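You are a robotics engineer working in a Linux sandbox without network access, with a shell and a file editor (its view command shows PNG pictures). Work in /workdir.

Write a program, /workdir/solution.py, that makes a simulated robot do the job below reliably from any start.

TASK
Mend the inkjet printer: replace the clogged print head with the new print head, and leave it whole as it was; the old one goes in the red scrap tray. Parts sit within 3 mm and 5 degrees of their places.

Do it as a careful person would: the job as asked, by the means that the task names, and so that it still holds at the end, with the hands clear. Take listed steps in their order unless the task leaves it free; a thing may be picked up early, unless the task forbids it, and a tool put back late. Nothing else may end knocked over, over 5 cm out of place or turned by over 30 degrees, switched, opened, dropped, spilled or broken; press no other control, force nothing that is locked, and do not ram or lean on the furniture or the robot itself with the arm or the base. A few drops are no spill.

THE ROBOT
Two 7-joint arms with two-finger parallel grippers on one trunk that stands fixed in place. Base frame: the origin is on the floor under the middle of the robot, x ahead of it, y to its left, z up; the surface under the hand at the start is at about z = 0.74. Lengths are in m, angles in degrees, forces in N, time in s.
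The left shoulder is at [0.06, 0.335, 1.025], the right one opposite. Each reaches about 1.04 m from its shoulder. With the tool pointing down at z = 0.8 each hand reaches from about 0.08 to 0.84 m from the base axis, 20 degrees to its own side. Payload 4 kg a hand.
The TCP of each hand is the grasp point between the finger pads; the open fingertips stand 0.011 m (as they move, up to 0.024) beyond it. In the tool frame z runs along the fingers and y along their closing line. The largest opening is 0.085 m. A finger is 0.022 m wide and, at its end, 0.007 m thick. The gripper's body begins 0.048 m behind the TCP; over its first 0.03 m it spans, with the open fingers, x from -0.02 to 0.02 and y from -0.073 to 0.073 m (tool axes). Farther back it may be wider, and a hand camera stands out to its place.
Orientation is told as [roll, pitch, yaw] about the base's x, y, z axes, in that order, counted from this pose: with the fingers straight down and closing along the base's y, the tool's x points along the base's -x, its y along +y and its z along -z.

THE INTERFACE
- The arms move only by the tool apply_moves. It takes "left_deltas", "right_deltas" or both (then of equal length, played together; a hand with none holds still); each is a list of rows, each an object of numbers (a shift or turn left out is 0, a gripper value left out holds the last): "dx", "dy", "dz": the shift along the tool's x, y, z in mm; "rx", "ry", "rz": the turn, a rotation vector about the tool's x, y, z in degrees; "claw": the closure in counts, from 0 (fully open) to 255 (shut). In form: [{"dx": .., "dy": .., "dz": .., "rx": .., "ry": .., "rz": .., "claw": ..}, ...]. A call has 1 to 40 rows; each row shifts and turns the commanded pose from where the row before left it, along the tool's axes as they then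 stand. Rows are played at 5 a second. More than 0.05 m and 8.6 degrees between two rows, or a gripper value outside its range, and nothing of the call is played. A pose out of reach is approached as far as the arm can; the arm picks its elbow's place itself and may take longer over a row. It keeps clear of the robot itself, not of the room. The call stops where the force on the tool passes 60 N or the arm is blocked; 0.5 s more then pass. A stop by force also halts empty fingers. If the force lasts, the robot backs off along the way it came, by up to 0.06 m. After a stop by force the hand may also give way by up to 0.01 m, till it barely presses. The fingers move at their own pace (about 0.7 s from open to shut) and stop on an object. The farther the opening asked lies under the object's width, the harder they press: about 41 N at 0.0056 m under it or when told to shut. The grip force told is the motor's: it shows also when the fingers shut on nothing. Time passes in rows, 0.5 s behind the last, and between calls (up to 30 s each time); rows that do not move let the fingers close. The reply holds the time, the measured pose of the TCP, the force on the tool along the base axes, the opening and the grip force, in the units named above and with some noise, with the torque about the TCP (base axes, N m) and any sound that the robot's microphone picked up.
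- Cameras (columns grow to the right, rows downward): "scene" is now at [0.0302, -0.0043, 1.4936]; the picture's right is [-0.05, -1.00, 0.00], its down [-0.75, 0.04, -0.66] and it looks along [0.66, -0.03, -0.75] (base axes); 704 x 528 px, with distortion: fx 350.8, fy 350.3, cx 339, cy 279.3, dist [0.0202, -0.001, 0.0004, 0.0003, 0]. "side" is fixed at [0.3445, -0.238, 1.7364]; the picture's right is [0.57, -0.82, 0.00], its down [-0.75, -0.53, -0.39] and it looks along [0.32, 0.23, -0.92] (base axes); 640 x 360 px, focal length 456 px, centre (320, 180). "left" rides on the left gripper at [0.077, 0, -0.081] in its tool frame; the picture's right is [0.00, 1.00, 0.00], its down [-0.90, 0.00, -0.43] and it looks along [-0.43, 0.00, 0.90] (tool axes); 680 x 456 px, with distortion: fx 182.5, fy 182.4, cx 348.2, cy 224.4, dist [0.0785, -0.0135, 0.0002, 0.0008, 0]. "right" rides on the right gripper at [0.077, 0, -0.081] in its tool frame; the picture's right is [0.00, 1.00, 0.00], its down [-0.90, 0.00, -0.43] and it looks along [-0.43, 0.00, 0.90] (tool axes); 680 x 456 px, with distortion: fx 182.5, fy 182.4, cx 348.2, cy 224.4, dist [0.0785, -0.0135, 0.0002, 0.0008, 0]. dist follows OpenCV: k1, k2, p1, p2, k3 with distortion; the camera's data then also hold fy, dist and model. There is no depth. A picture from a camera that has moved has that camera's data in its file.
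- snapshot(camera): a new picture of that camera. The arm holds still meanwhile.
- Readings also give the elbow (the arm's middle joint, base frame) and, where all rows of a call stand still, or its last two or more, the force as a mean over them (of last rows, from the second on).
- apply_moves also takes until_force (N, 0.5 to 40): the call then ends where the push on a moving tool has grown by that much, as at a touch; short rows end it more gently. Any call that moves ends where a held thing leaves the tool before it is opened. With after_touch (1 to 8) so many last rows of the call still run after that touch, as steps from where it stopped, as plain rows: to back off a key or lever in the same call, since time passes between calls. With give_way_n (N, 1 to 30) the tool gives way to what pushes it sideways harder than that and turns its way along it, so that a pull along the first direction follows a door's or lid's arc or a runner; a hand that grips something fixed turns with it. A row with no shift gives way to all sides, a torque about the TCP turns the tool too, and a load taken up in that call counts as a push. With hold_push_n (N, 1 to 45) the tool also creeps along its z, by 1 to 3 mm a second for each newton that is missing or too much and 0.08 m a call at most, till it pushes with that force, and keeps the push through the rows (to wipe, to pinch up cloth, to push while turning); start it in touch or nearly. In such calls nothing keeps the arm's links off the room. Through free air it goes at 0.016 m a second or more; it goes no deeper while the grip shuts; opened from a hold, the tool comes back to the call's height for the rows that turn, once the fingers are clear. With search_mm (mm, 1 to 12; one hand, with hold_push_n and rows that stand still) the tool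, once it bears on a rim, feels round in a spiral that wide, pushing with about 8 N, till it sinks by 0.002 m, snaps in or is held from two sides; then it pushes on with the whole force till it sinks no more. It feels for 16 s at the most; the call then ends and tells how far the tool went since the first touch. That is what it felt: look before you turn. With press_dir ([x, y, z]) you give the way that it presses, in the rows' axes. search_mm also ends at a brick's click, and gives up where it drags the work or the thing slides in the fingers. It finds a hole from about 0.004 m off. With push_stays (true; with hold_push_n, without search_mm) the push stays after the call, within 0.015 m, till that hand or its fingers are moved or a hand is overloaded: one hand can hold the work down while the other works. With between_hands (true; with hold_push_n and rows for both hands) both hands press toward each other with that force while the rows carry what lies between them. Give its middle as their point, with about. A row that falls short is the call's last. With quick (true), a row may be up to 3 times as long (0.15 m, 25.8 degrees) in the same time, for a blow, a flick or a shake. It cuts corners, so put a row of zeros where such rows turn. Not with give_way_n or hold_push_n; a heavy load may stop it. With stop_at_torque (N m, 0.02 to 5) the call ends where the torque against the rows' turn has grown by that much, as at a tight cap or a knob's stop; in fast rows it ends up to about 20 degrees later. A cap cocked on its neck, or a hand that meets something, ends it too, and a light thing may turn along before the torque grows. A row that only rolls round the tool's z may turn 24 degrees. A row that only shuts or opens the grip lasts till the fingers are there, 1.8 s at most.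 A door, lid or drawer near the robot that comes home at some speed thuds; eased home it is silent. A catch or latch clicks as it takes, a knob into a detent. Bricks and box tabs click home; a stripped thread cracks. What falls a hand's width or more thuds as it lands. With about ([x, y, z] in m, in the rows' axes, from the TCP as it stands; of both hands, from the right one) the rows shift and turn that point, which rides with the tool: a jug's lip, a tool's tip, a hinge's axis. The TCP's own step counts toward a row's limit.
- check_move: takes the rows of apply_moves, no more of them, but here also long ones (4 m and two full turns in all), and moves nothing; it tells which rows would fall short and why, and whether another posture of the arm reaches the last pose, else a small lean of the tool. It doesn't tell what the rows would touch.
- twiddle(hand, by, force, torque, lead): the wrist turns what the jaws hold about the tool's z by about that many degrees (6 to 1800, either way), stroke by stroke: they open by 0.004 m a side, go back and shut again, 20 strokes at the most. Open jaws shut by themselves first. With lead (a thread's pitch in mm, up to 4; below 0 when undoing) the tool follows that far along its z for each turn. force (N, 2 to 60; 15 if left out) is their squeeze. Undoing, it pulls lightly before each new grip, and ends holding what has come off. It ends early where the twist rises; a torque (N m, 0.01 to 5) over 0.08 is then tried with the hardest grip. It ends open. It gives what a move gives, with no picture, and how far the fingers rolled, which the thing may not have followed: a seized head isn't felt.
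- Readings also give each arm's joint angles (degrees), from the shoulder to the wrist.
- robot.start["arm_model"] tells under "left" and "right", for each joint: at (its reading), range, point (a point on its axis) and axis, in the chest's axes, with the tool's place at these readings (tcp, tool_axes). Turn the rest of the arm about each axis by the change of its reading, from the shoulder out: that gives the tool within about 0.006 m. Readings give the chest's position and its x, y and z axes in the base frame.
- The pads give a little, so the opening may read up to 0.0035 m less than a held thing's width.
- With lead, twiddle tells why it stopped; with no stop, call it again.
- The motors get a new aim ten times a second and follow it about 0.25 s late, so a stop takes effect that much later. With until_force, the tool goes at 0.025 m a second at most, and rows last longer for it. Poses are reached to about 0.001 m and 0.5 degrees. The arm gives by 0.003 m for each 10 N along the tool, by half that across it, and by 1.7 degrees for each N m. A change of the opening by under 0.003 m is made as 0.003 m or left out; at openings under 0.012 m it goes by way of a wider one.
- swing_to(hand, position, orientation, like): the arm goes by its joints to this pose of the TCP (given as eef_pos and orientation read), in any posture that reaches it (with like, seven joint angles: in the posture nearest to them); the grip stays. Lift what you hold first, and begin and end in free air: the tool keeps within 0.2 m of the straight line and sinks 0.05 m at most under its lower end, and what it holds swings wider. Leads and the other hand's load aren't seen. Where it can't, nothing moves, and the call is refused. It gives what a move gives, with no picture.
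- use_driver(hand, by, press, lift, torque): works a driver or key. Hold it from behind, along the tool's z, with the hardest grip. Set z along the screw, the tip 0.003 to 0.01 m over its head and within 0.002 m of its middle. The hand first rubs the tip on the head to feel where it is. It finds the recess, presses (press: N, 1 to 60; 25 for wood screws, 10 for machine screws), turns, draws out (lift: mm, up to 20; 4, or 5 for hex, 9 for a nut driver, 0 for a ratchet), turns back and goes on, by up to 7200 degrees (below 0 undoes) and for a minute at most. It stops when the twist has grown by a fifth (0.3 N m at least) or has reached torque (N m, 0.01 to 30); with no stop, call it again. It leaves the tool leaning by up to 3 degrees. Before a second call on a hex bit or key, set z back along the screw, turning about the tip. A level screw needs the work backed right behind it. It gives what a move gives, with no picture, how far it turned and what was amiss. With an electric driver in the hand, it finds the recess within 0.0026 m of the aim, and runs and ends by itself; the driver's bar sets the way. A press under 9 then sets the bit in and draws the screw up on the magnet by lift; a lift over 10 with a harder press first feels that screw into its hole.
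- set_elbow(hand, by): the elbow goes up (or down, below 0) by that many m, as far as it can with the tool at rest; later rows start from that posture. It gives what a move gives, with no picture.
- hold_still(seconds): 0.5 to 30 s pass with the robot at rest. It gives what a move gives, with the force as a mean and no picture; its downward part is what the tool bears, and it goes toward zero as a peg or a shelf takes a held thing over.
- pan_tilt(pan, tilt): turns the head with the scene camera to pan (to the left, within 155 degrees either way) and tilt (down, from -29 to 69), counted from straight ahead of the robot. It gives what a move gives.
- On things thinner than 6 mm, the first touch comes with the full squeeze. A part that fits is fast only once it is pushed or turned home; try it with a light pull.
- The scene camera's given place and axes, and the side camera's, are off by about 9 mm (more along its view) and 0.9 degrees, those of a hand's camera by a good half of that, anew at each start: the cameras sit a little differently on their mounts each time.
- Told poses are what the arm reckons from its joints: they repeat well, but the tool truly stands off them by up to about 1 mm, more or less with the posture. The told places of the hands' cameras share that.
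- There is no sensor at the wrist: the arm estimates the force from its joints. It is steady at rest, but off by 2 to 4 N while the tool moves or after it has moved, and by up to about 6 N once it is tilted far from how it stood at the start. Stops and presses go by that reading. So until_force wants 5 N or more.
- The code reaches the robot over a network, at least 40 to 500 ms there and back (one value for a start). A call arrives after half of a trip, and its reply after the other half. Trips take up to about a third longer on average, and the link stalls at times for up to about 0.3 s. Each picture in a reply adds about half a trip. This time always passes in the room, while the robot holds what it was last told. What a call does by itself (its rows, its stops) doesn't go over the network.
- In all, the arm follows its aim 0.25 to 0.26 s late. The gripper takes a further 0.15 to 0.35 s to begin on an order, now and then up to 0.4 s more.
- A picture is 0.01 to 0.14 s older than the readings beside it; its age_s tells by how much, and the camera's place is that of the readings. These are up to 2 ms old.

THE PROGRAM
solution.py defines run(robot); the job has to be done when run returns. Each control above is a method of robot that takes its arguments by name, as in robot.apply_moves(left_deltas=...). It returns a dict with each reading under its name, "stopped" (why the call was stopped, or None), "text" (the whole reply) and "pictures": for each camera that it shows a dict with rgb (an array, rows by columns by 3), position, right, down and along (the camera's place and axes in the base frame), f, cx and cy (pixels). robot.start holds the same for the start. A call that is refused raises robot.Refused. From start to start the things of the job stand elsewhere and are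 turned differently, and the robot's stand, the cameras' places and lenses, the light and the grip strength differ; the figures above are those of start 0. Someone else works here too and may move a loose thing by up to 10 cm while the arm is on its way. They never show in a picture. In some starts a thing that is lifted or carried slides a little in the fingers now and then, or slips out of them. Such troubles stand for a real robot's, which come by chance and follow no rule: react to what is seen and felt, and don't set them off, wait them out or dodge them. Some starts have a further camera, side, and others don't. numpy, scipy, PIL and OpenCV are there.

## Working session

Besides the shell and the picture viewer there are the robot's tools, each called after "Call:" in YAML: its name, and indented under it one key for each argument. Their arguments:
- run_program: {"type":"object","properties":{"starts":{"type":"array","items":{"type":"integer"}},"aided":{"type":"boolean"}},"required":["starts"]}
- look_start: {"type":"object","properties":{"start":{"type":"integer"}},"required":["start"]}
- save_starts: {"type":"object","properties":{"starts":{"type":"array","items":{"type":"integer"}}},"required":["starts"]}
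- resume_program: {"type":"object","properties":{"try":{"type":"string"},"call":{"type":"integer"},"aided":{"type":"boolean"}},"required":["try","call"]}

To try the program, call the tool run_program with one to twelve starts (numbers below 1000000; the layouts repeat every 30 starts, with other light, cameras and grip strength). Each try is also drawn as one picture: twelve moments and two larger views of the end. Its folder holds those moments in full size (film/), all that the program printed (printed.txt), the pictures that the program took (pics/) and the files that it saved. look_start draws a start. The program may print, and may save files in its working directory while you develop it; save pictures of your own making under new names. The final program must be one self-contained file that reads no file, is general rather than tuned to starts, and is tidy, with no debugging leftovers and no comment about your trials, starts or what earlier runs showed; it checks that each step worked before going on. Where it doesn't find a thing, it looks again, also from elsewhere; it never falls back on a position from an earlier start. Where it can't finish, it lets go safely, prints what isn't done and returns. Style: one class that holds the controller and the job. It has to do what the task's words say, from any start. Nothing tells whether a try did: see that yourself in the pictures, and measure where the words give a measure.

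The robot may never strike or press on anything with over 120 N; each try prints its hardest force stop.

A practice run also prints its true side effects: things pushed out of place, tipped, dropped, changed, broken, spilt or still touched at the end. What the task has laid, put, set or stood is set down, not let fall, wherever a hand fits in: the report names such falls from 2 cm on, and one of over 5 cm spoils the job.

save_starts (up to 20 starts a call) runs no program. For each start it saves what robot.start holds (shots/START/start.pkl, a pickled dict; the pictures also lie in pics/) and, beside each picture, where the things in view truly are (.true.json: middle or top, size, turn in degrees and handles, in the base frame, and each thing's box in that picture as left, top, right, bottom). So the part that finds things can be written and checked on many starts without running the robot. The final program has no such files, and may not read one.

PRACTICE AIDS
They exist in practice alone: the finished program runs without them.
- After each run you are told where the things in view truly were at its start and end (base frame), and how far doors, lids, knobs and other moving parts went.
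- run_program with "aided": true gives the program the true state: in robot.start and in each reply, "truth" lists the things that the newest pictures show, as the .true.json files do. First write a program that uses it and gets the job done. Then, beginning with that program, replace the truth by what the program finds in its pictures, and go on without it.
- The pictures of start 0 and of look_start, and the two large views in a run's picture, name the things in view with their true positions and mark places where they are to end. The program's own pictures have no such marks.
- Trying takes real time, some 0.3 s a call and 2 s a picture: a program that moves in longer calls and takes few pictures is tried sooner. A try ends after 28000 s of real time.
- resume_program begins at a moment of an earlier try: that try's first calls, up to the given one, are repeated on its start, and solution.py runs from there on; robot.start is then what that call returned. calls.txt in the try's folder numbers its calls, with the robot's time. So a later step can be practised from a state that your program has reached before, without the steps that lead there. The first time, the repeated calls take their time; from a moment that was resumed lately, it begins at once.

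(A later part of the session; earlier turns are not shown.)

```bash
cd /workdir; cut -c1-230 runs/009_start1/printed.txt
```

```text
go [0.4  0.35 1.  ] | t 3.0 l [0.3998, 0.3497, 1.0003] [0.1, -0.1, 90.2] F [-0.3, -0.6, 0.5] w 0.0852 0.1 j7 92.2  
go [ 0.616 -0.19   0.98 ] | t 10.8 r [0.6158, -0.1897, 0.9804] [0.1, -0.1, 89.9] F [0.0, -3.0, 1.8] w 0.0852 0.0 j7 -106.9  
go [ 0.5155 -0.1179  0.8589] | t 15.1 l [0.5158, -0.1182, 0.8595] [-38.0, 0.1, 35.1] F [-0.8, -0.1, 3.1] w 0.0 33.5 j7 82.2  
go [ 0.5155 -0.1179  0.8369] | t 17.4 l [0.5161, -0.1177, 0.8453] [-38.1, 0.1, 35.1] F [-0.5, 0.3, 1.0] w 0.0 33.6 j7 81.8 stopped in row 6 (left hand): the force on the tool changed by as much as was asked; the commanded pose now
go [ 0.5155 -0.1179  0.8413] | t 18.4 l [0.5161, -0.1178, 0.8453] [-38.4, 0.0, 35.1] F [-0.8, 2.5, 5.8] w 0.0 34.0 j7 81.7  
go [ 0.5155 -0.1179  0.8383] | t 19.3 l [0.516, -0.1177, 0.8452] [-38.6, 0.0, 35.1] F [-2.3, 4.0, 9.9] w 0.0 33.1 j7 81.7  
go [ 0.621  -0.201   0.9435] | t 20.9 r [0.6207, -0.201, 0.9442] [0.0, -0.1, 90.1] F [0.3, -1.0, 0.8] w 0.0684 0.0 j7 -105.6  
   TRUE above colour [0.621, -0.201, 0.85] -90.0 0
go [ 0.621  -0.201   0.8985] | t 22.3 r [0.6206, -0.2005, 0.899] [0.0, -0.1, 90.1] F [-0.8, -2.3, 1.0] w 0.0684 0.0 j7 -105.7  
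go [ 0.621  -0.201   0.8835] | t 23.6 r [0.6211, -0.2004, 0.8838] [0.1, 0.0, 90.1] F [-0.6, -1.0, 1.2] w 0.0684 0.0 j7 -105.7  
claw 255 | t 25.6 r [0.6212, -0.2006, 0.8846] [0.0, 0.0, 90.1] F [-0.3, -1.3, 3.2] w 0.0532 41.3 j7 -105.8  
go [ 0.621  -0.201   0.8865] | t 26.5 r [0.6212, -0.2006, 0.8846] [0.0, 0.0, 90.1] F [1.2, -0.8, -2.9] w 0.0532 41.7 j7 -105.8  
      left F [-2.1, 4.0, 10.0]
go [ 0.621  -0.201   0.8895] | t 27.3 r [0.6212, -0.2006, 0.8846] [0.0, -0.1, 90.1] F [2.6, -0.5, -8.8] w 0.0532 41.7 j7 -105.8  
      left F [-2.3, 4.2, 10.0]
go [ 0.621  -0.201   0.8925] | t 28.2 r [0.6212, -0.2006, 0.8846] [0.0, -0.1, 90.1] F [3.8, 0.0, -13.5] w 0.0532 41.7 j7 -105.8  
      left F [-2.6, 3.9, 10.1]
go [ 0.621  -0.201   0.8955] | t 29.1 r [0.6212, -0.2006, 0.8846] [0.0, -0.1, 90.1] F [5.5, 0.4, -18.5] w 0.0532 41.7 j7 -105.7  
      left F [-3.4, 4.6, 11.4]
go [ 0.621  -0.201   0.8985] | t 30.0 r [0.6212, -0.2006, 0.8846] [0.0, -0.1, 90.1] F [6.7, 0.9, -22.8] w 0.0532 41.2 j7 -105.7  
      left F [-3.1, 4.4, 10.7]
go [ 0.621  -0.201   0.9015] | t 30.9 r [0.6199, -0.2003, 0.9009] [0.1, 0.0, 90.1] F [-0.4, -3.4, -3.2] w 0.0532 42.0 j7 -105.6  pop
      left F [-1.7, 3.4, 9.4]
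go [ 0.621  -0.201   0.9485] | t 32.2 r [0.6205, -0.2007, 0.9497] [0.0, 0.0, 90.1] F [0.5, -1.8, 0.5] w 0.0532 41.1 j7 -105.2  
   TRUE pulled colour [0.621, -0.201, 0.915] -90.0 0
   TRUE  printer [0.64, -0.19, 0.802] -90.0 0
go [ 0.406  -0.36    0.8115] | t 35.3 r [0.4061, -0.3602, 0.8116] [-0.1, 0.0, 90.1] F [-1.0, -2.0, -1.6] w 0.0532 41.6 j7 -88.7  
   TRUE put colour [0.406, -0.361, 0.778] -90.0 0
go [ 0.406  -0.36    0.7895] | t 37.3 r [0.4065, -0.3602, 0.8002] [0.0, 0.0, 90.1] F [-0.9, -2.2, 0.8] w 0.0532 41.9 j7 -88.8 stopped in row 5 (right hand): the force on the tool changed by as much as was asked; the commanded pose
claw 30 | t 38.8 r [0.4064, -0.3602, 0.8002] [0.0, -0.1, 90.1] F [-0.8, -1.9, 0.1] w 0.0751 0.0 j7 -88.8  
go [ 0.406  -0.36    0.8495] | t 40.0 r [0.4066, -0.3599, 0.8501] [-0.1, 0.0, 90.1] F [1.5, -3.4, 0.4] w 0.0751 0.1 j7 -87.6  
   TRUE laid colour [0.407, -0.361, 0.766] -90.0 0
go [ 0.406 -0.36   0.93 ] | t 41.7 r [0.4065, -0.3602, 0.9305] [-0.1, 0.0, 90.1] F [1.5, -1.8, 1.0] w 0.0751 0.1 j7 -86.1  
go [ 0.621  -0.174   0.9435] | t 43.9 r [0.6216, -0.1732, 0.944] [0.1, 0.1, 90.1] F [0.5, -1.4, 0.7] w 0.0692 0.1 j7 -107.9  
   TRUE above black [0.621, -0.174, 0.85] -90.0 0
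go [ 0.621  -0.174   0.8985] | t 45.2 r [0.6213, -0.1729, 0.8992] [-0.1, 0.0, 90.1] F [-2.3, -0.4, 1.8] w 0.0692 0.1 j7 -108.0  
go [ 0.621  -0.174   0.8835] | t 46.5 r [0.6207, -0.1737, 0.8828] [0.0, 0.0, 90.0] F [-1.8, -0.1, 0.4] w 0.0692 0.1 j7 -108.0  
claw 255 | t 48.5 r [0.6207, -0.1733, 0.8838] [0.1, 0.0, 90.1] F [-1.0, 0.0, 1.3] w 0.0532 41.9 j7 -108.0  
go [ 0.621  -0.174   0.8865] | t 49.3 r [0.6207, -0.1733, 0.8838] [0.1, 0.0, 90.1] F [0.5, 0.5, -4.8] w 0.0532 41.7 j7 -108.0  
      left F [-1.0, 0.0, 1.0]
go [ 0.621  -0.174   0.8895] | t 50.2 r [0.6207, -0.1733, 0.8839] [0.1, 0.0, 90.1] F [1.2, 1.1, -12.2] w 0.0532 41.5 j7 -108.0  
      left F [-1.1, -0.1, 1.2]
go [ 0.621  -0.174   0.8925] | t 51.0 r [0.6207, -0.1734, 0.8839] [0.1, 0.0, 90.1] F [1.6, 1.2, -17.0] w 0.0532 40.9 j7 -107.9  
      left F [-1.0, -0.1, 0.9]
go [ 0.621  -0.174   0.8955] | t 51.9 r [0.6209, -0.1735, 0.8847] [0.4, 0.0, 90.2] F [0.4, 1.1, -21.1] w 0.0532 41.5 j7 -107.8  
      left F [-1.4, 0.3, 3.7]
go [ 0.621  -0.174   0.8985] | t 52.8 r [0.6209, -0.1736, 0.8849] [0.5, 0.0, 90.2] F [0.2, 1.7, -20.8] w 0.0532 41.1 j7 -107.7  
      left F [-1.3, 0.2, 4.0]
go [ 0.621  -0.174   0.9015] | t 53.7 r [0.6206, -0.1738, 0.885] [0.5, 0.0, 90.3] F [1.2, 1.8, -22.0] w 0.0532 42.5 j7 -107.6  
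      left F [-2.3, 0.3, 4.9]
go [ 0.621  -0.174   0.9045] | t 54.5 r [0.6233, -0.1734, 0.9094] [-0.1, -0.1, 90.0] F [1.1, -1.8, -1.8] w 0.0532 41.9 j7 -108.5  pop
      left F [-2.0, 0.3, 3.6]
go [ 0.621  -0.174   0.9485] | t 55.8 r [0.6216, -0.1731, 0.9489] [0.1, 0.0, 90.1] F [-0.5, -0.7, -0.8] w 0.0532 42.7 j7 -108.1  
   TRUE pulled black [0.622, -0.174, 0.915] -90.0 0
   TRUE  printer [0.639, -0.191, 0.802] -90.0 0
go [ 0.406  -0.27    0.8115] | t 58.7 r [0.406, -0.2697, 0.812] [0.1, 0.0, 90.1] F [-0.6, -1.6, 1.7] w 0.0532 41.8 j7 -104.7  
   TRUE put black [0.406, -0.27, 0.771] -90.0 0
go [ 0.406  -0.27    0.7895] | t 60.3 r [0.4068, -0.2691, 0.807] [0.1, 0.0, 90.1] F [-0.9, -1.3, 2.8] w 0.0532 41.6 j7 -104.8 stopped in row 4 (right hand): the force on the tool changed by as much as was asked; the commanded pose
claw 30 | t 61.6 r [0.4069, -0.2691, 0.807] [0.1, 0.0, 90.1] F [-0.6, -1.4, 2.0] w 0.0747 0.1 j7 -104.7  
go [ 0.406  -0.27    0.8495] | t 62.6 r [0.4063, -0.2694, 0.8495] [0.0, 0.0, 90.0] F [-0.6, -0.9, 1.4] w 0.0747 0.1 j7 -103.5  
   TRUE laid black [0.407, -0.27, 0.766] -90.0 0
go [ 0.406 -0.27   0.93 ] | t 64.2 r [0.4066, -0.2695, 0.9301] [-0.1, -0.1, 90.1] F [-0.5, -1.3, 0.2] w 0.0747 0.1 j7 -101.6  
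go [ 0.587 -0.191  0.927] | t 66.0 r [0.5874, -0.1904, 0.9259] [0.3, 0.0, 90.1] F [-0.8, -2.5, 2.1] w 0.0272 0.1 j7 -107.4  
   TRUE above old [0.615, -0.191, 0.835] -90.0 0
go [ 0.587 -0.191  0.882] | t 67.3 r [0.5876, -0.1905, 0.8817] [0.1, 0.0, 90.1] F [-1.0, -1.3, 1.8] w 0.0272 0.1 j7 -107.4  
go [ 0.587 -0.191  0.867] | t 68.6 r [0.5875, -0.1909, 0.8668] [0.2, 0.0, 90.1] F [0.1, -1.5, 0.7] w 0.0272 0.1 j7 -107.4  
claw 255 | t 70.0 r [0.5871, -0.1909, 0.8668] [0.2, 0.0, 90.1] F [-1.5, -2.1, 1.2] w 0.0085 42.0 j7 -107.4  
go [ 0.587 -0.191  0.87 ] | t 70.9 r [0.5872, -0.1909, 0.8668] [0.2, 0.0, 90.1] F [1.3, -1.3, -5.6] w 0.0085 41.9 j7 -107.4  
      left F [-0.1, -1.5, 1.0]
go [ 0.587 -0.191  0.873] | t 71.8 r [0.5873, -0.1909, 0.8678] [0.5, -0.1, 90.1] F [2.8, -0.6, -11.1] w 0.0085 41.7 j7 -107.2  
      left F [-0.3, -1.2, 1.3]
go [ 0.587 -0.191  0.876] | t 72.6 r [0.5876, -0.1907, 0.8703] [0.6, -0.1, 90.1] F [2.6, -1.6, -12.0] w 0.0085 42.0 j7 -107.2  
      left F [-0.2, -1.4, 1.4]
go [ 0.587 -0.191  0.879] | t 73.6 r [0.5875, -0.1906, 0.8793] [0.2, 0.0, 90.1] F [-1.3, -0.7, 0.0] w 0.0085 42.4 j7 -107.3  pop
      left F [-0.1, -1.0, 1.2]
go [ 0.587 -0.191  0.932] | t 74.9 r [0.5871, -0.1908, 0.9322] [0.2, 0.0, 90.1] F [0.1, -1.8, 0.1] w 0.0085 42.1 j7 -107.6  
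   TRUE pulled old [0.615, -0.191, 0.9] -90.0 0
   TRUE  printer [0.639, -0.191, 0.802] -90.0 0
go [0.4  0.35 1.  ] | t 79.2 l [0.3985, 0.3508, 1.0033] [-0.4, 0.4, 89.9] F [0.5, -0.7, 1.2] w 0.0 34.1 j7 92.1  
go [ 0.368 -0.07   0.809] | t 82.0 r [0.368, -0.0691, 0.8089] [0.2, 0.0, 90.1] F [1.7, -2.0, 1.7] w 0.0085 41.8 j7 -136.4  
   TRUE put old [0.396, -0.07, 0.777] -90.0 0
go [ 0.368 -0.07   0.787] | t 84.1 r [0.3682, -0.069, 0.7968] [0.2, 0.0, 90.1] F [-0.7, -1.2, 2.9] w 0.0085 41.9 j7 -136.4 stopped in row 6 (right hand): the force on the tool changed by as much as was asked; the commanded pose no
claw 160 | t 85.6 r [0.3682, -0.0689, 0.7968] [0.2, 0.0, 90.1] F [-0.1, -1.0, 2.0] w 0.0312 0.1 j7 -136.4  
go [ 0.368 -0.07   0.847] | t 86.7 r [0.3679, -0.0696, 0.8468] [0.1, 0.0, 90.1] F [-1.2, -2.0, 0.4] w 0.0312 0.1 j7 -134.9  
   TRUE laid old [0.396, -0.069, 0.765] -90.0 0
go [ 0.4 -0.4  1. ] | t 90.1 r [0.4, -0.4004, 1.0002] [0.2, -0.1, 90.0] F [0.0, 0.5, 1.1] w 0.0312 0.1 j7 -76.4  
ferry old (0, 0, 0)
go [ 0.328 -0.069  0.92 ] | t 95.8 l [0.3269, -0.0684, 0.9252] [0.3, -0.5, -89.9] F [-1.1, 2.1, 0.6] w 0.0 33.7 j7 -146.0  
go [ 0.368 -0.069  0.857] | t 96.9 l [0.3684, -0.07, 0.8632] [0.3, -0.5, -89.9] F [0.1, -0.1, 0.6] w 0.032 0.1 j7 -141.8  
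   TRUE above old [0.396, -0.069, 0.765] -90.0 0
go [ 0.368 -0.069  0.809] | t 98.2 l [0.3681, -0.0701, 0.8148] [0.4, -0.5, -89.8] F [0.3, 0.5, -0.1] w 0.032 0.0 j7 -142.6  
go [ 0.368 -0.069  0.797] | t 99.4 l [0.3683, -0.07, 0.8029] [0.4, -0.5, -89.8] F [-0.1, -0.2, 2.2] w 0.032 0.1 j7 -142.5  
   TRUE at old [0.396, -0.069, 0.765] -90.0 0
claw 255 | t 101.1 l [0.3681, -0.07, 0.8028] [0.4, -0.5, -89.8] F [-0.7, -0.4, 1.9] w 0.0085 41.7 j7 -142.5  
go [ 0.368 -0.069  0.852] | t 102.1 l [0.3679, -0.0691, 0.8586] [0.4, -0.5, -89.8] F [-1.4, -0.9, 0.0] w 0.0085 41.5 j7 -142.1  
   TRUE lifted old [0.396, -0.069, 0.821] -90.0 0
to 135
go [0.5898 0.1248 0.813 ] | t 108.1 l [0.5896, 0.1245, 0.8187] [0.0, 0.6, 135.3] F [-1.1, 0.5, -2.3] w 0.0085 42.1 j7 3.7  
   TRUE put old [0.571, 0.104, 0.781] 135.0 1
go [0.5898 0.1248 0.791 ] | t 110.1 l [0.59, 0.1246, 0.8071] [0.1, 0.5, 135.4] F [0.4, -2.0, 2.0] w 0.0085 41.4 j7 3.5 stopped in row 5 (left hand): the force on the tool changed by as much as was asked; the commanded pose now li 
claw 160 | t 111.4 l [0.5899, 0.1247, 0.8071] [0.1, 0.6, 135.4] F [0.2, -2.2, 1.7] w 0.0316 0.2 j7 3.5  
go [0.5898 0.1248 0.851 ] | t 112.4 l [0.5894, 0.1248, 0.8516] [0.1, 0.6, 135.4] F [-1.0, -1.0, -1.9] w 0.0312 0.1 j7 5.0  
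   TRUE laid old [0.572, 0.103, 0.769] 136.0 0
go [0.4  0.35 1.  ] | t 115.5 l [0.3974, 0.3506, 0.9968] [-0.9, 0.5, 89.8] F [-0.4, -0.5, -0.4] w 0.0312 0.0 j7 80.8  
ferry new (0, 180, 0)
go [0.6349 0.0716 0.92  ] | t 119.2 l [0.6344, 0.0732, 0.9218] [-0.1, 0.6, 131.1] F [-2.1, 0.1, 1.4] w 0.0316 0.0 j7 12.6  
go [0.6749 0.0716 0.857 ] | t 120.4 l [0.6745, 0.0725, 0.8583] [0.0, 0.5, 131.0] F [-1.9, -0.4, -0.6] w 0.0316 0.1 j7 15.5  
   TRUE above new [0.696, 0.09, 0.765] -49.0 0
go [0.6749 0.0716 0.809 ] | t 122.4 l [0.6746, 0.0715, 0.81] [-0.1, 0.6, 131.1] F [0.2, 0.3, 0.4] w 0.0316 0.0 j7 13.8  
go [0.6749 0.0716 0.797 ] | t 123.6 l [0.675, 0.0716, 0.7984] [-0.1, 0.6, 131.1] F [-0.4, -0.6, 1.8] w 0.0312 0.1 j7 13.7  
   TRUE at new [0.696, 0.09, 0.765] -49.0 0
claw 255 | t 125.3 l [0.6751, 0.0715, 0.7986] [-0.1, 0.6, 131.1] F [-0.2, -0.6, 1.8] w 0.0085 41.9 j7 13.7  
go [0.6749 0.0716 0.852 ] | t 126.3 l [0.6745, 0.072, 0.8536] [0.0, 0.6, 131.0] F [-1.0, -1.1, -0.4] w 0.0085 42.2 j7 15.0  
   TRUE lifted new [0.696, 0.09, 0.82] -49.0 0
to -45
go [ 0.3762 -0.0898  0.809 ] | t 130.2 l [0.3757, -0.0912, 0.809] [0.2, 0.9, 135.0] F [-1.1, -0.6, -0.7] w 0.0085 41.4 j7 -28.6  
   TRUE put new [0.396, -0.071, 0.775] -45.0 0
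go [ 0.3762 -0.0898  0.787 ] | t 132.3 l [0.3766, -0.0907, 0.7985] [-0.1, 0.5, 135.0] F [-0.9, -0.9, 1.2] w 0.0085 41.9 j7 -28.9 stopped in row 5 (left hand): the force on the tool changed by as much as was asked; the commanded po
claw 160 | t 133.8 l [0.3767, -0.0907, 0.7985] [-0.1, 0.5, 135.0] F [-0.4, -1.2, 0.8] w 0.0312 0.0 j7 -28.9  
go [ 0.3762 -0.0898  0.847 ] | t 135.6 l [0.3756, -0.0906, 0.8465] [-0.1, 0.5, 135.0] F [-0.6, 0.7, -0.1] w 0.0312 0.0 j7 -27.0  
   TRUE laid new [0.396, -0.071, 0.765] -45.0 0
go [0.4  0.35 1.  ] | t 139.5 l [0.3981, 0.3511, 0.9956] [-0.5, 0.6, 90.0] F [-1.2, -0.3, 0.2] w 0.0312 0.1 j7 85.2  
go [ 0.3762 -0.0908  0.93  ] | t 142.2 r [0.3748, -0.0895, 0.9306] [0.2, -0.1, 134.9] F [0.3, -2.5, -0.3] w 0.0312 0.3 j7 -87.6  
go [ 0.3762 -0.0908  0.857 ] | t 143.2 r [0.3749, -0.0898, 0.8572] [0.2, -0.3, 134.9] F [-1.5, -3.0, 0.8] w 0.0312 0.1 j7 -89.1  
   TRUE above new [0.396, -0.071, 0.765] -45.0 0
go [ 0.3762 -0.0908  0.809 ] | t 144.5 r [0.3749, -0.0909, 0.8089] [0.1, -0.3, 134.9] F [-0.6, -2.0, 2.5] w 0.0312 0.0 j7 -90.3  
go [ 0.3762 -0.0908  0.797 ] | t 145.7 r [0.3748, -0.0907, 0.7976] [0.1, -0.3, 134.9] F [-1.1, -1.3, 0.6] w 0.0312 0.1 j7 -90.5  
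   TRUE at new [0.396, -0.071, 0.765] -45.0 0
claw 255 | t 147.6 r [0.3752, -0.0906, 0.798] [0.1, -0.2, 134.9] F [-0.7, -0.9, 0.6] w 0.0085 41.9 j7 -90.5  
go [ 0.3762 -0.0908  0.837 ] | t 148.7 r [0.375, -0.0907, 0.8379] [0.1, -0.3, 134.9] F [0.4, -1.5, 1.6] w 0.0085 41.8 j7 -90.3  
   TRUE lifted new [0.396, -0.072, 0.805] -45.0 1
go [ 0.587 -0.191  0.907] | t 151.8 r [0.587, -0.1904, 0.9074] [0.0, 0.1, 89.8] F [-0.8, -1.8, -0.3] w 0.0085 41.9 j7 -104.6  
   TRUE over new [0.615, -0.192, 0.875] -90.0 1
go [ 0.587 -0.191  0.863] | t 155.1 r [0.5867, -0.1896, 0.8693] [0.1, 0.0, 90.1] F [-1.2, -0.4, 0.9] w 0.0085 41.6 j7 -104.2 stopped in row 12 (right hand): the force on the tool changed by as much as was asked; the commanded pose
   TRUE touch new [0.615, -0.191, 0.836] -90.0 1
go [ 0.587  -0.191   0.8673] | t 156.2 r [0.5868, -0.1897, 0.8692] [0.0, -0.1, 90.1] F [-1.6, 0.1, 3.2] w 0.0085 42.1 j7 -104.0  
go [ 0.587  -0.191   0.8653] | t 157.1 r [0.5866, -0.1896, 0.8691] [-0.2, 0.0, 90.0] F [-1.2, -0.7, 6.0] w 0.0085 42.2 j7 -104.2  
go [ 0.587  -0.191   0.8633] | t 158.0 r [0.5868, -0.1897, 0.869] [-0.2, -0.1, 90.1] F [-3.4, -0.4, 9.9] w 0.0085 41.3 j7 -104.0  
go [ 0.587  -0.191   0.8613] | t 158.9 r [0.5866, -0.1895, 0.8689] [-0.4, -0.1, 90.0] F [-3.4, -1.6, 11.9] w 0.0085 41.5 j7 -104.2  
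go [ 0.587  -0.191   0.8593] | t 159.8 r [0.5867, -0.1896, 0.8689] [-0.3, -0.1, 90.2] F [-5.4, -1.3, 14.6] w 0.0085 41.5 j7 -104.0  
go [ 0.587  -0.191   0.8573] | t 160.6 r [0.5864, -0.19, 0.8689] [-0.4, -0.1, 90.2] F [-6.4, -1.8, 17.9] w 0.0085 41.5 j7 -104.0  
go [ 0.587  -0.191   0.8553] | t 161.5 r [0.5863, -0.19, 0.8688] [-0.5, -0.1, 90.2] F [-8.3, -1.8, 21.2] w 0.0085 41.8 j7 -104.0  
go [ 0.587  -0.191   0.8533] | t 162.4 r [0.5861, -0.1899, 0.8684] [-0.6, -0.1, 90.2] F [-9.2, -2.1, 23.9] w 0.0085 41.3 j7 -104.1  
go [ 0.587  -0.191   0.8513] | t 163.2 r [0.5868, -0.1896, 0.868] [-0.2, -0.1, 90.2] F [-9.0, -2.0, 28.6] w 0.0085 41.7 j7 -104.0  snap
   TRUE pressed new [0.615, -0.191, 0.835] -90.0 0
go [ 0.5868 -0.1896  0.87  ] | t 164.6 r [0.5868, -0.1896, 0.868] [-0.1, -0.1, 90.1] F [2.1, -0.9, -2.9] w 0.0085 42.1 j7 -104.0  
claw 175 | t 166.3 r [0.5868, -0.1897, 0.8679] [-0.1, -0.1, 90.1] F [-1.2, -1.1, 0.5] w 0.0264 0.1 j7 -104.0  
go [ 0.587 -0.191  0.927] | t 167.3 r [0.5862, -0.1903, 0.9269] [-0.1, 0.0, 90.1] F [0.5, -3.0, 2.9] w 0.0264 0.0 j7 -103.8  
   TRUE done new [0.615, -0.191, 0.835] -90.0 0
go [ 0.407 -0.27   0.93 ] | t 170.4 r [0.4075, -0.2683, 0.9298] [0.0, 0.0, 90.1] F [0.3, -0.2, 0.4] w 0.0264 0.0 j7 -98.8  
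go [ 0.407  -0.27    0.8595] | t 172.0 r [0.4065, -0.2692, 0.8594] [0.0, 0.0, 90.1] F [0.7, -1.3, 1.3] w 0.0751 0.1 j7 -98.0  
   TRUE above black [0.407, -0.27, 0.766] -90.0 0
go [ 0.407  -0.27    0.8115] | t 174.1 r [0.4068, -0.2699, 0.8123] [-0.1, 0.0, 90.1] F [1.7, -1.0, 1.4] w 0.0751 0.0 j7 -98.7  
go [ 0.407  -0.27    0.7995] | t 175.2 r [0.4063, -0.2692, 0.8003] [0.0, 0.0, 90.1] F [0.5, -1.0, 1.1] w 0.0751 0.1 j7 -98.6  
   TRUE at black [0.407, -0.27, 0.766] -90.0 0
claw 255 | t 177.4 r [0.4066, -0.2692, 0.8006] [0.2, 0.0, 90.2] F [-0.3, -1.8, 3.3] w 0.0532 41.0 j7 -98.5  
go [ 0.407  -0.27    0.8395] | t 178.6 r [0.4064, -0.2694, 0.84] [0.2, 0.0, 90.2] F [0.4, -1.4, 1.7] w 0.0532 41.6 j7 -98.5  
   TRUE lifted black [0.406, -0.27, 0.805] -90.0 0
go [ 0.621  -0.174   0.9135] | t 181.7 r [0.6215, -0.1734, 0.9133] [0.2, 0.0, 90.1] F [-0.4, -1.7, -0.9] w 0.0532 41.5 j7 -104.5  
   TRUE over black [0.621, -0.174, 0.879] -90.0 0
go [ 0.621  -0.174   0.8795] | t 184.6 r [0.6202, -0.1736, 0.8861] [0.3, 0.1, 90.2] F [-0.6, -1.1, 1.2] w 0.0532 42.0 j7 -104.3 stopped in row 9 (right hand): the force on the tool changed by as much as was asked; the commanded po
   TRUE touch black [0.62, -0.174, 0.852] -90.0 0
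go [ 0.621  -0.174   0.8841] | t 185.7 r [0.6203, -0.1737, 0.8861] [0.2, 0.1, 90.2] F [-1.2, -1.2, 4.0] w 0.0532 41.2 j7 -104.3  
go [ 0.621  -0.174   0.8821] | t 186.6 r [0.6203, -0.1737, 0.886] [0.2, 0.1, 90.2] F [-2.1, -1.4, 6.9] w 0.0532 41.9 j7 -104.3  
go [ 0.621  -0.174   0.8801] | t 187.4 r [0.6204, -0.1737, 0.886] [0.2, 0.1, 90.2] F [-3.0, -1.9, 9.8] w 0.0532 41.8 j7 -104.3  
go [ 0.621  -0.174   0.8781] | t 188.3 r [0.6204, -0.1737, 0.886] [0.2, 0.1, 90.2] F [-3.9, -2.2, 12.8] w 0.0532 41.6 j7 -104.3  
go [ 0.621  -0.174   0.8761] | t 189.2 r [0.6205, -0.1737, 0.8859] [0.2, 0.1, 90.2] F [-4.8, -2.5, 15.8] w 0.0532 41.2 j7 -104.3  
go [ 0.621  -0.174   0.8741] | t 190.0 r [0.6205, -0.1737, 0.8859] [0.2, 0.1, 90.2] F [-5.8, -2.8, 18.8] w 0.0532 42.1 j7 -104.3  
go [ 0.621  -0.174   0.8721] | t 190.9 r [0.6206, -0.1736, 0.8859] [0.2, 0.1, 90.1] F [-6.7, -3.1, 21.7] w 0.0532 42.0 j7 -104.3  
go [ 0.621  -0.174   0.8701] | t 191.8 r [0.6206, -0.1736, 0.8858] [0.2, 0.1, 90.2] F [-7.6, -3.3, 24.7] w 0.0532 41.7 j7 -104.3  
go [ 0.621  -0.174   0.8681] | t 192.6 r [0.6206, -0.1736, 0.8858] [0.2, 0.1, 90.2] F [-8.7, -3.7, 27.8] w 0.0532 41.7 j7 -104.3  
   TRUE pressed black [0.621, -0.174, 0.851] -90.0 0
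go [ 0.6206 -0.1736  0.8878] | t 193.8 r [0.6203, -0.1734, 0.8872] [0.3, 0.2, 90.2] F [-0.5, -3.8, 0.2] w 0.0532 41.2 j7 -104.3  
claw 50 | t 195.1 r [0.6205, -0.1729, 0.8876] [0.3, -0.3, 90.2] F [-0.2, -2.1, -0.4] w 0.0688 0.0 j7 -104.0  
go [ 0.621  -0.174   0.9435] | t 196.1 r [0.6207, -0.1731, 0.943] [0.3, -0.2, 90.2] F [-0.2, -0.5, -0.4] w 0.0688 0.1 j7 -104.0  
   TRUE done black [0.62, -0.174, 0.852] -90.0 0
go [ 0.407 -0.361  0.93 ] | t 198.9 r [0.4065, -0.3613, 0.9302] [0.1, -0.4, 90.2] F [0.7, -2.3, 2.5] w 0.0688 0.0 j7 -81.9  
go [ 0.407  -0.361   0.8595] | t 200.4 r [0.4065, -0.3602, 0.8594] [0.2, 0.0, 90.2] F [-0.1, -1.6, 1.0] w 0.0747 0.0 j7 -81.4  
   TRUE above colour [0.407, -0.361, 0.766] -90.0 0
go [ 0.407  -0.361   0.8115] | t 201.8 r [0.4061, -0.3606, 0.8112] [0.2, 0.0, 90.2] F [0.5, -2.2, 1.8] w 0.0747 0.1 j7 -81.7  
go [ 0.407  -0.361   0.7995] | t 202.9 r [0.4063, -0.3606, 0.7999] [0.2, 0.0, 90.2] F [1.6, -1.5, 2.1] w 0.0747 0.0 j7 -81.5  
   TRUE at colour [0.407, -0.361, 0.766] -90.0 0
claw 255 | t 205.1 r [0.4066, -0.3607, 0.7996] [0.2, 0.0, 90.2] F [0.8, -2.4, 2.0] w 0.0532 42.1 j7 -81.4  
go [ 0.407  -0.361   0.8395] | t 206.3 r [0.4063, -0.3611, 0.8401] [0.2, 0.0, 90.2] F [-0.3, -2.8, -0.1] w 0.0532 41.4 j7 -81.8  
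   TRUE lifted colour [0.407, -0.361, 0.807] -90.0 0
go [ 0.621  -0.201   0.9435] | t 210.2 r [0.6202, -0.201, 0.9427] [0.2, 0.0, 90.1] F [-0.5, -1.1, 1.1] w 0.0532 40.8 j7 -101.8  
   TRUE over colour [0.62, -0.201, 0.909] -90.0 0
go [ 0.621  -0.201   0.8795] | t 214.8 r [0.6201, -0.2007, 0.8849] [0.2, 0.0, 90.2] F [-0.3, -1.9, 2.9] w 0.0532 41.4 j7 -101.4 stopped in row 17 (right hand): the force on the tool changed by as much as was asked; the commanded p
   TRUE touch colour [0.62, -0.201, 0.852] -90.0 1
go [ 0.621  -0.201   0.8829] | t 216.0 r [0.6203, -0.2009, 0.8848] [0.2, 0.0, 90.2] F [-0.9, -2.2, 5.3] w 0.0532 41.5 j7 -101.4  
go [ 0.621  -0.201   0.8809] | t 216.8 r [0.6204, -0.2009, 0.8847] [0.2, 0.0, 90.1] F [-1.7, -2.3, 8.3] w 0.0532 42.1 j7 -101.3  
go [ 0.621  -0.201   0.8789] | t 217.7 r [0.6204, -0.2008, 0.8847] [0.2, 0.1, 90.1] F [-2.8, -3.5, 11.3] w 0.0532 41.9 j7 -101.4  
go [ 0.621  -0.201   0.8769] | t 218.6 r [0.6205, -0.201, 0.8847] [0.2, -0.1, 90.1] F [-3.8, -3.0, 14.5] w 0.0532 41.6 j7 -101.3  
go [ 0.621  -0.201   0.8749] | t 219.6 r [0.6203, -0.2008, 0.8846] [0.0, 0.0, 90.1] F [-3.7, -4.0, 17.0] w 0.0532 41.4 j7 -101.4  
go [ 0.621  -0.201   0.8729] | t 220.4 r [0.6205, -0.2009, 0.8846] [0.2, 0.0, 90.1] F [-5.5, -3.5, 20.1] w 0.0532 41.6 j7 -101.3  
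go [ 0.621  -0.201   0.8709] | t 221.2 r [0.6204, -0.2008, 0.8845] [0.0, 0.1, 90.1] F [-5.4, -4.2, 22.7] w 0.0532 41.9 j7 -101.4  
go [ 0.621  -0.201   0.8689] | t 222.1 r [0.6206, -0.2009, 0.8845] [0.2, 0.0, 90.1] F [-7.5, -4.0, 26.2] w 0.0532 41.9 j7 -101.3  
go [ 0.621  -0.201   0.8669] | t 223.0 r [0.6205, -0.2009, 0.8844] [0.0, 0.0, 90.1] F [-6.9, -3.9, 27.1] w 0.0532 41.4 j7 -101.3  
   TRUE pressed colour [0.621, -0.201, 0.851] -90.0 1
go [ 0.6205 -0.2009  0.8864] | t 224.1 r [0.6196, -0.2006, 0.885] [0.2, 0.2, 90.1] F [0.9, -3.0, 1.3] w 0.0532 41.1 j7 -101.5  
claw 50 | t 225.4 r [0.6196, -0.2008, 0.8867] [0.1, 0.2, 90.2] F [0.5, -2.2, 2.0] w 0.0692 0.2 j7 -101.4  
go [ 0.621  -0.201   0.9435] | t 227.2 r [0.6198, -0.2, 0.9429] [0.2, 0.2, 90.2] F [0.0, -1.4, 0.6] w 0.0692 0.1 j7 -101.4  
   TRUE done colour [0.62, -0.202, 0.852] -89.0 0
go [ 0.516 -0.29   1.   ] | t 229.2 r [0.5151, -0.2895, 0.9995] [0.0, 0.0, 90.2] F [0.0, -0.9, -0.7] w 0.0692 0.1 j7 -93.2  
```

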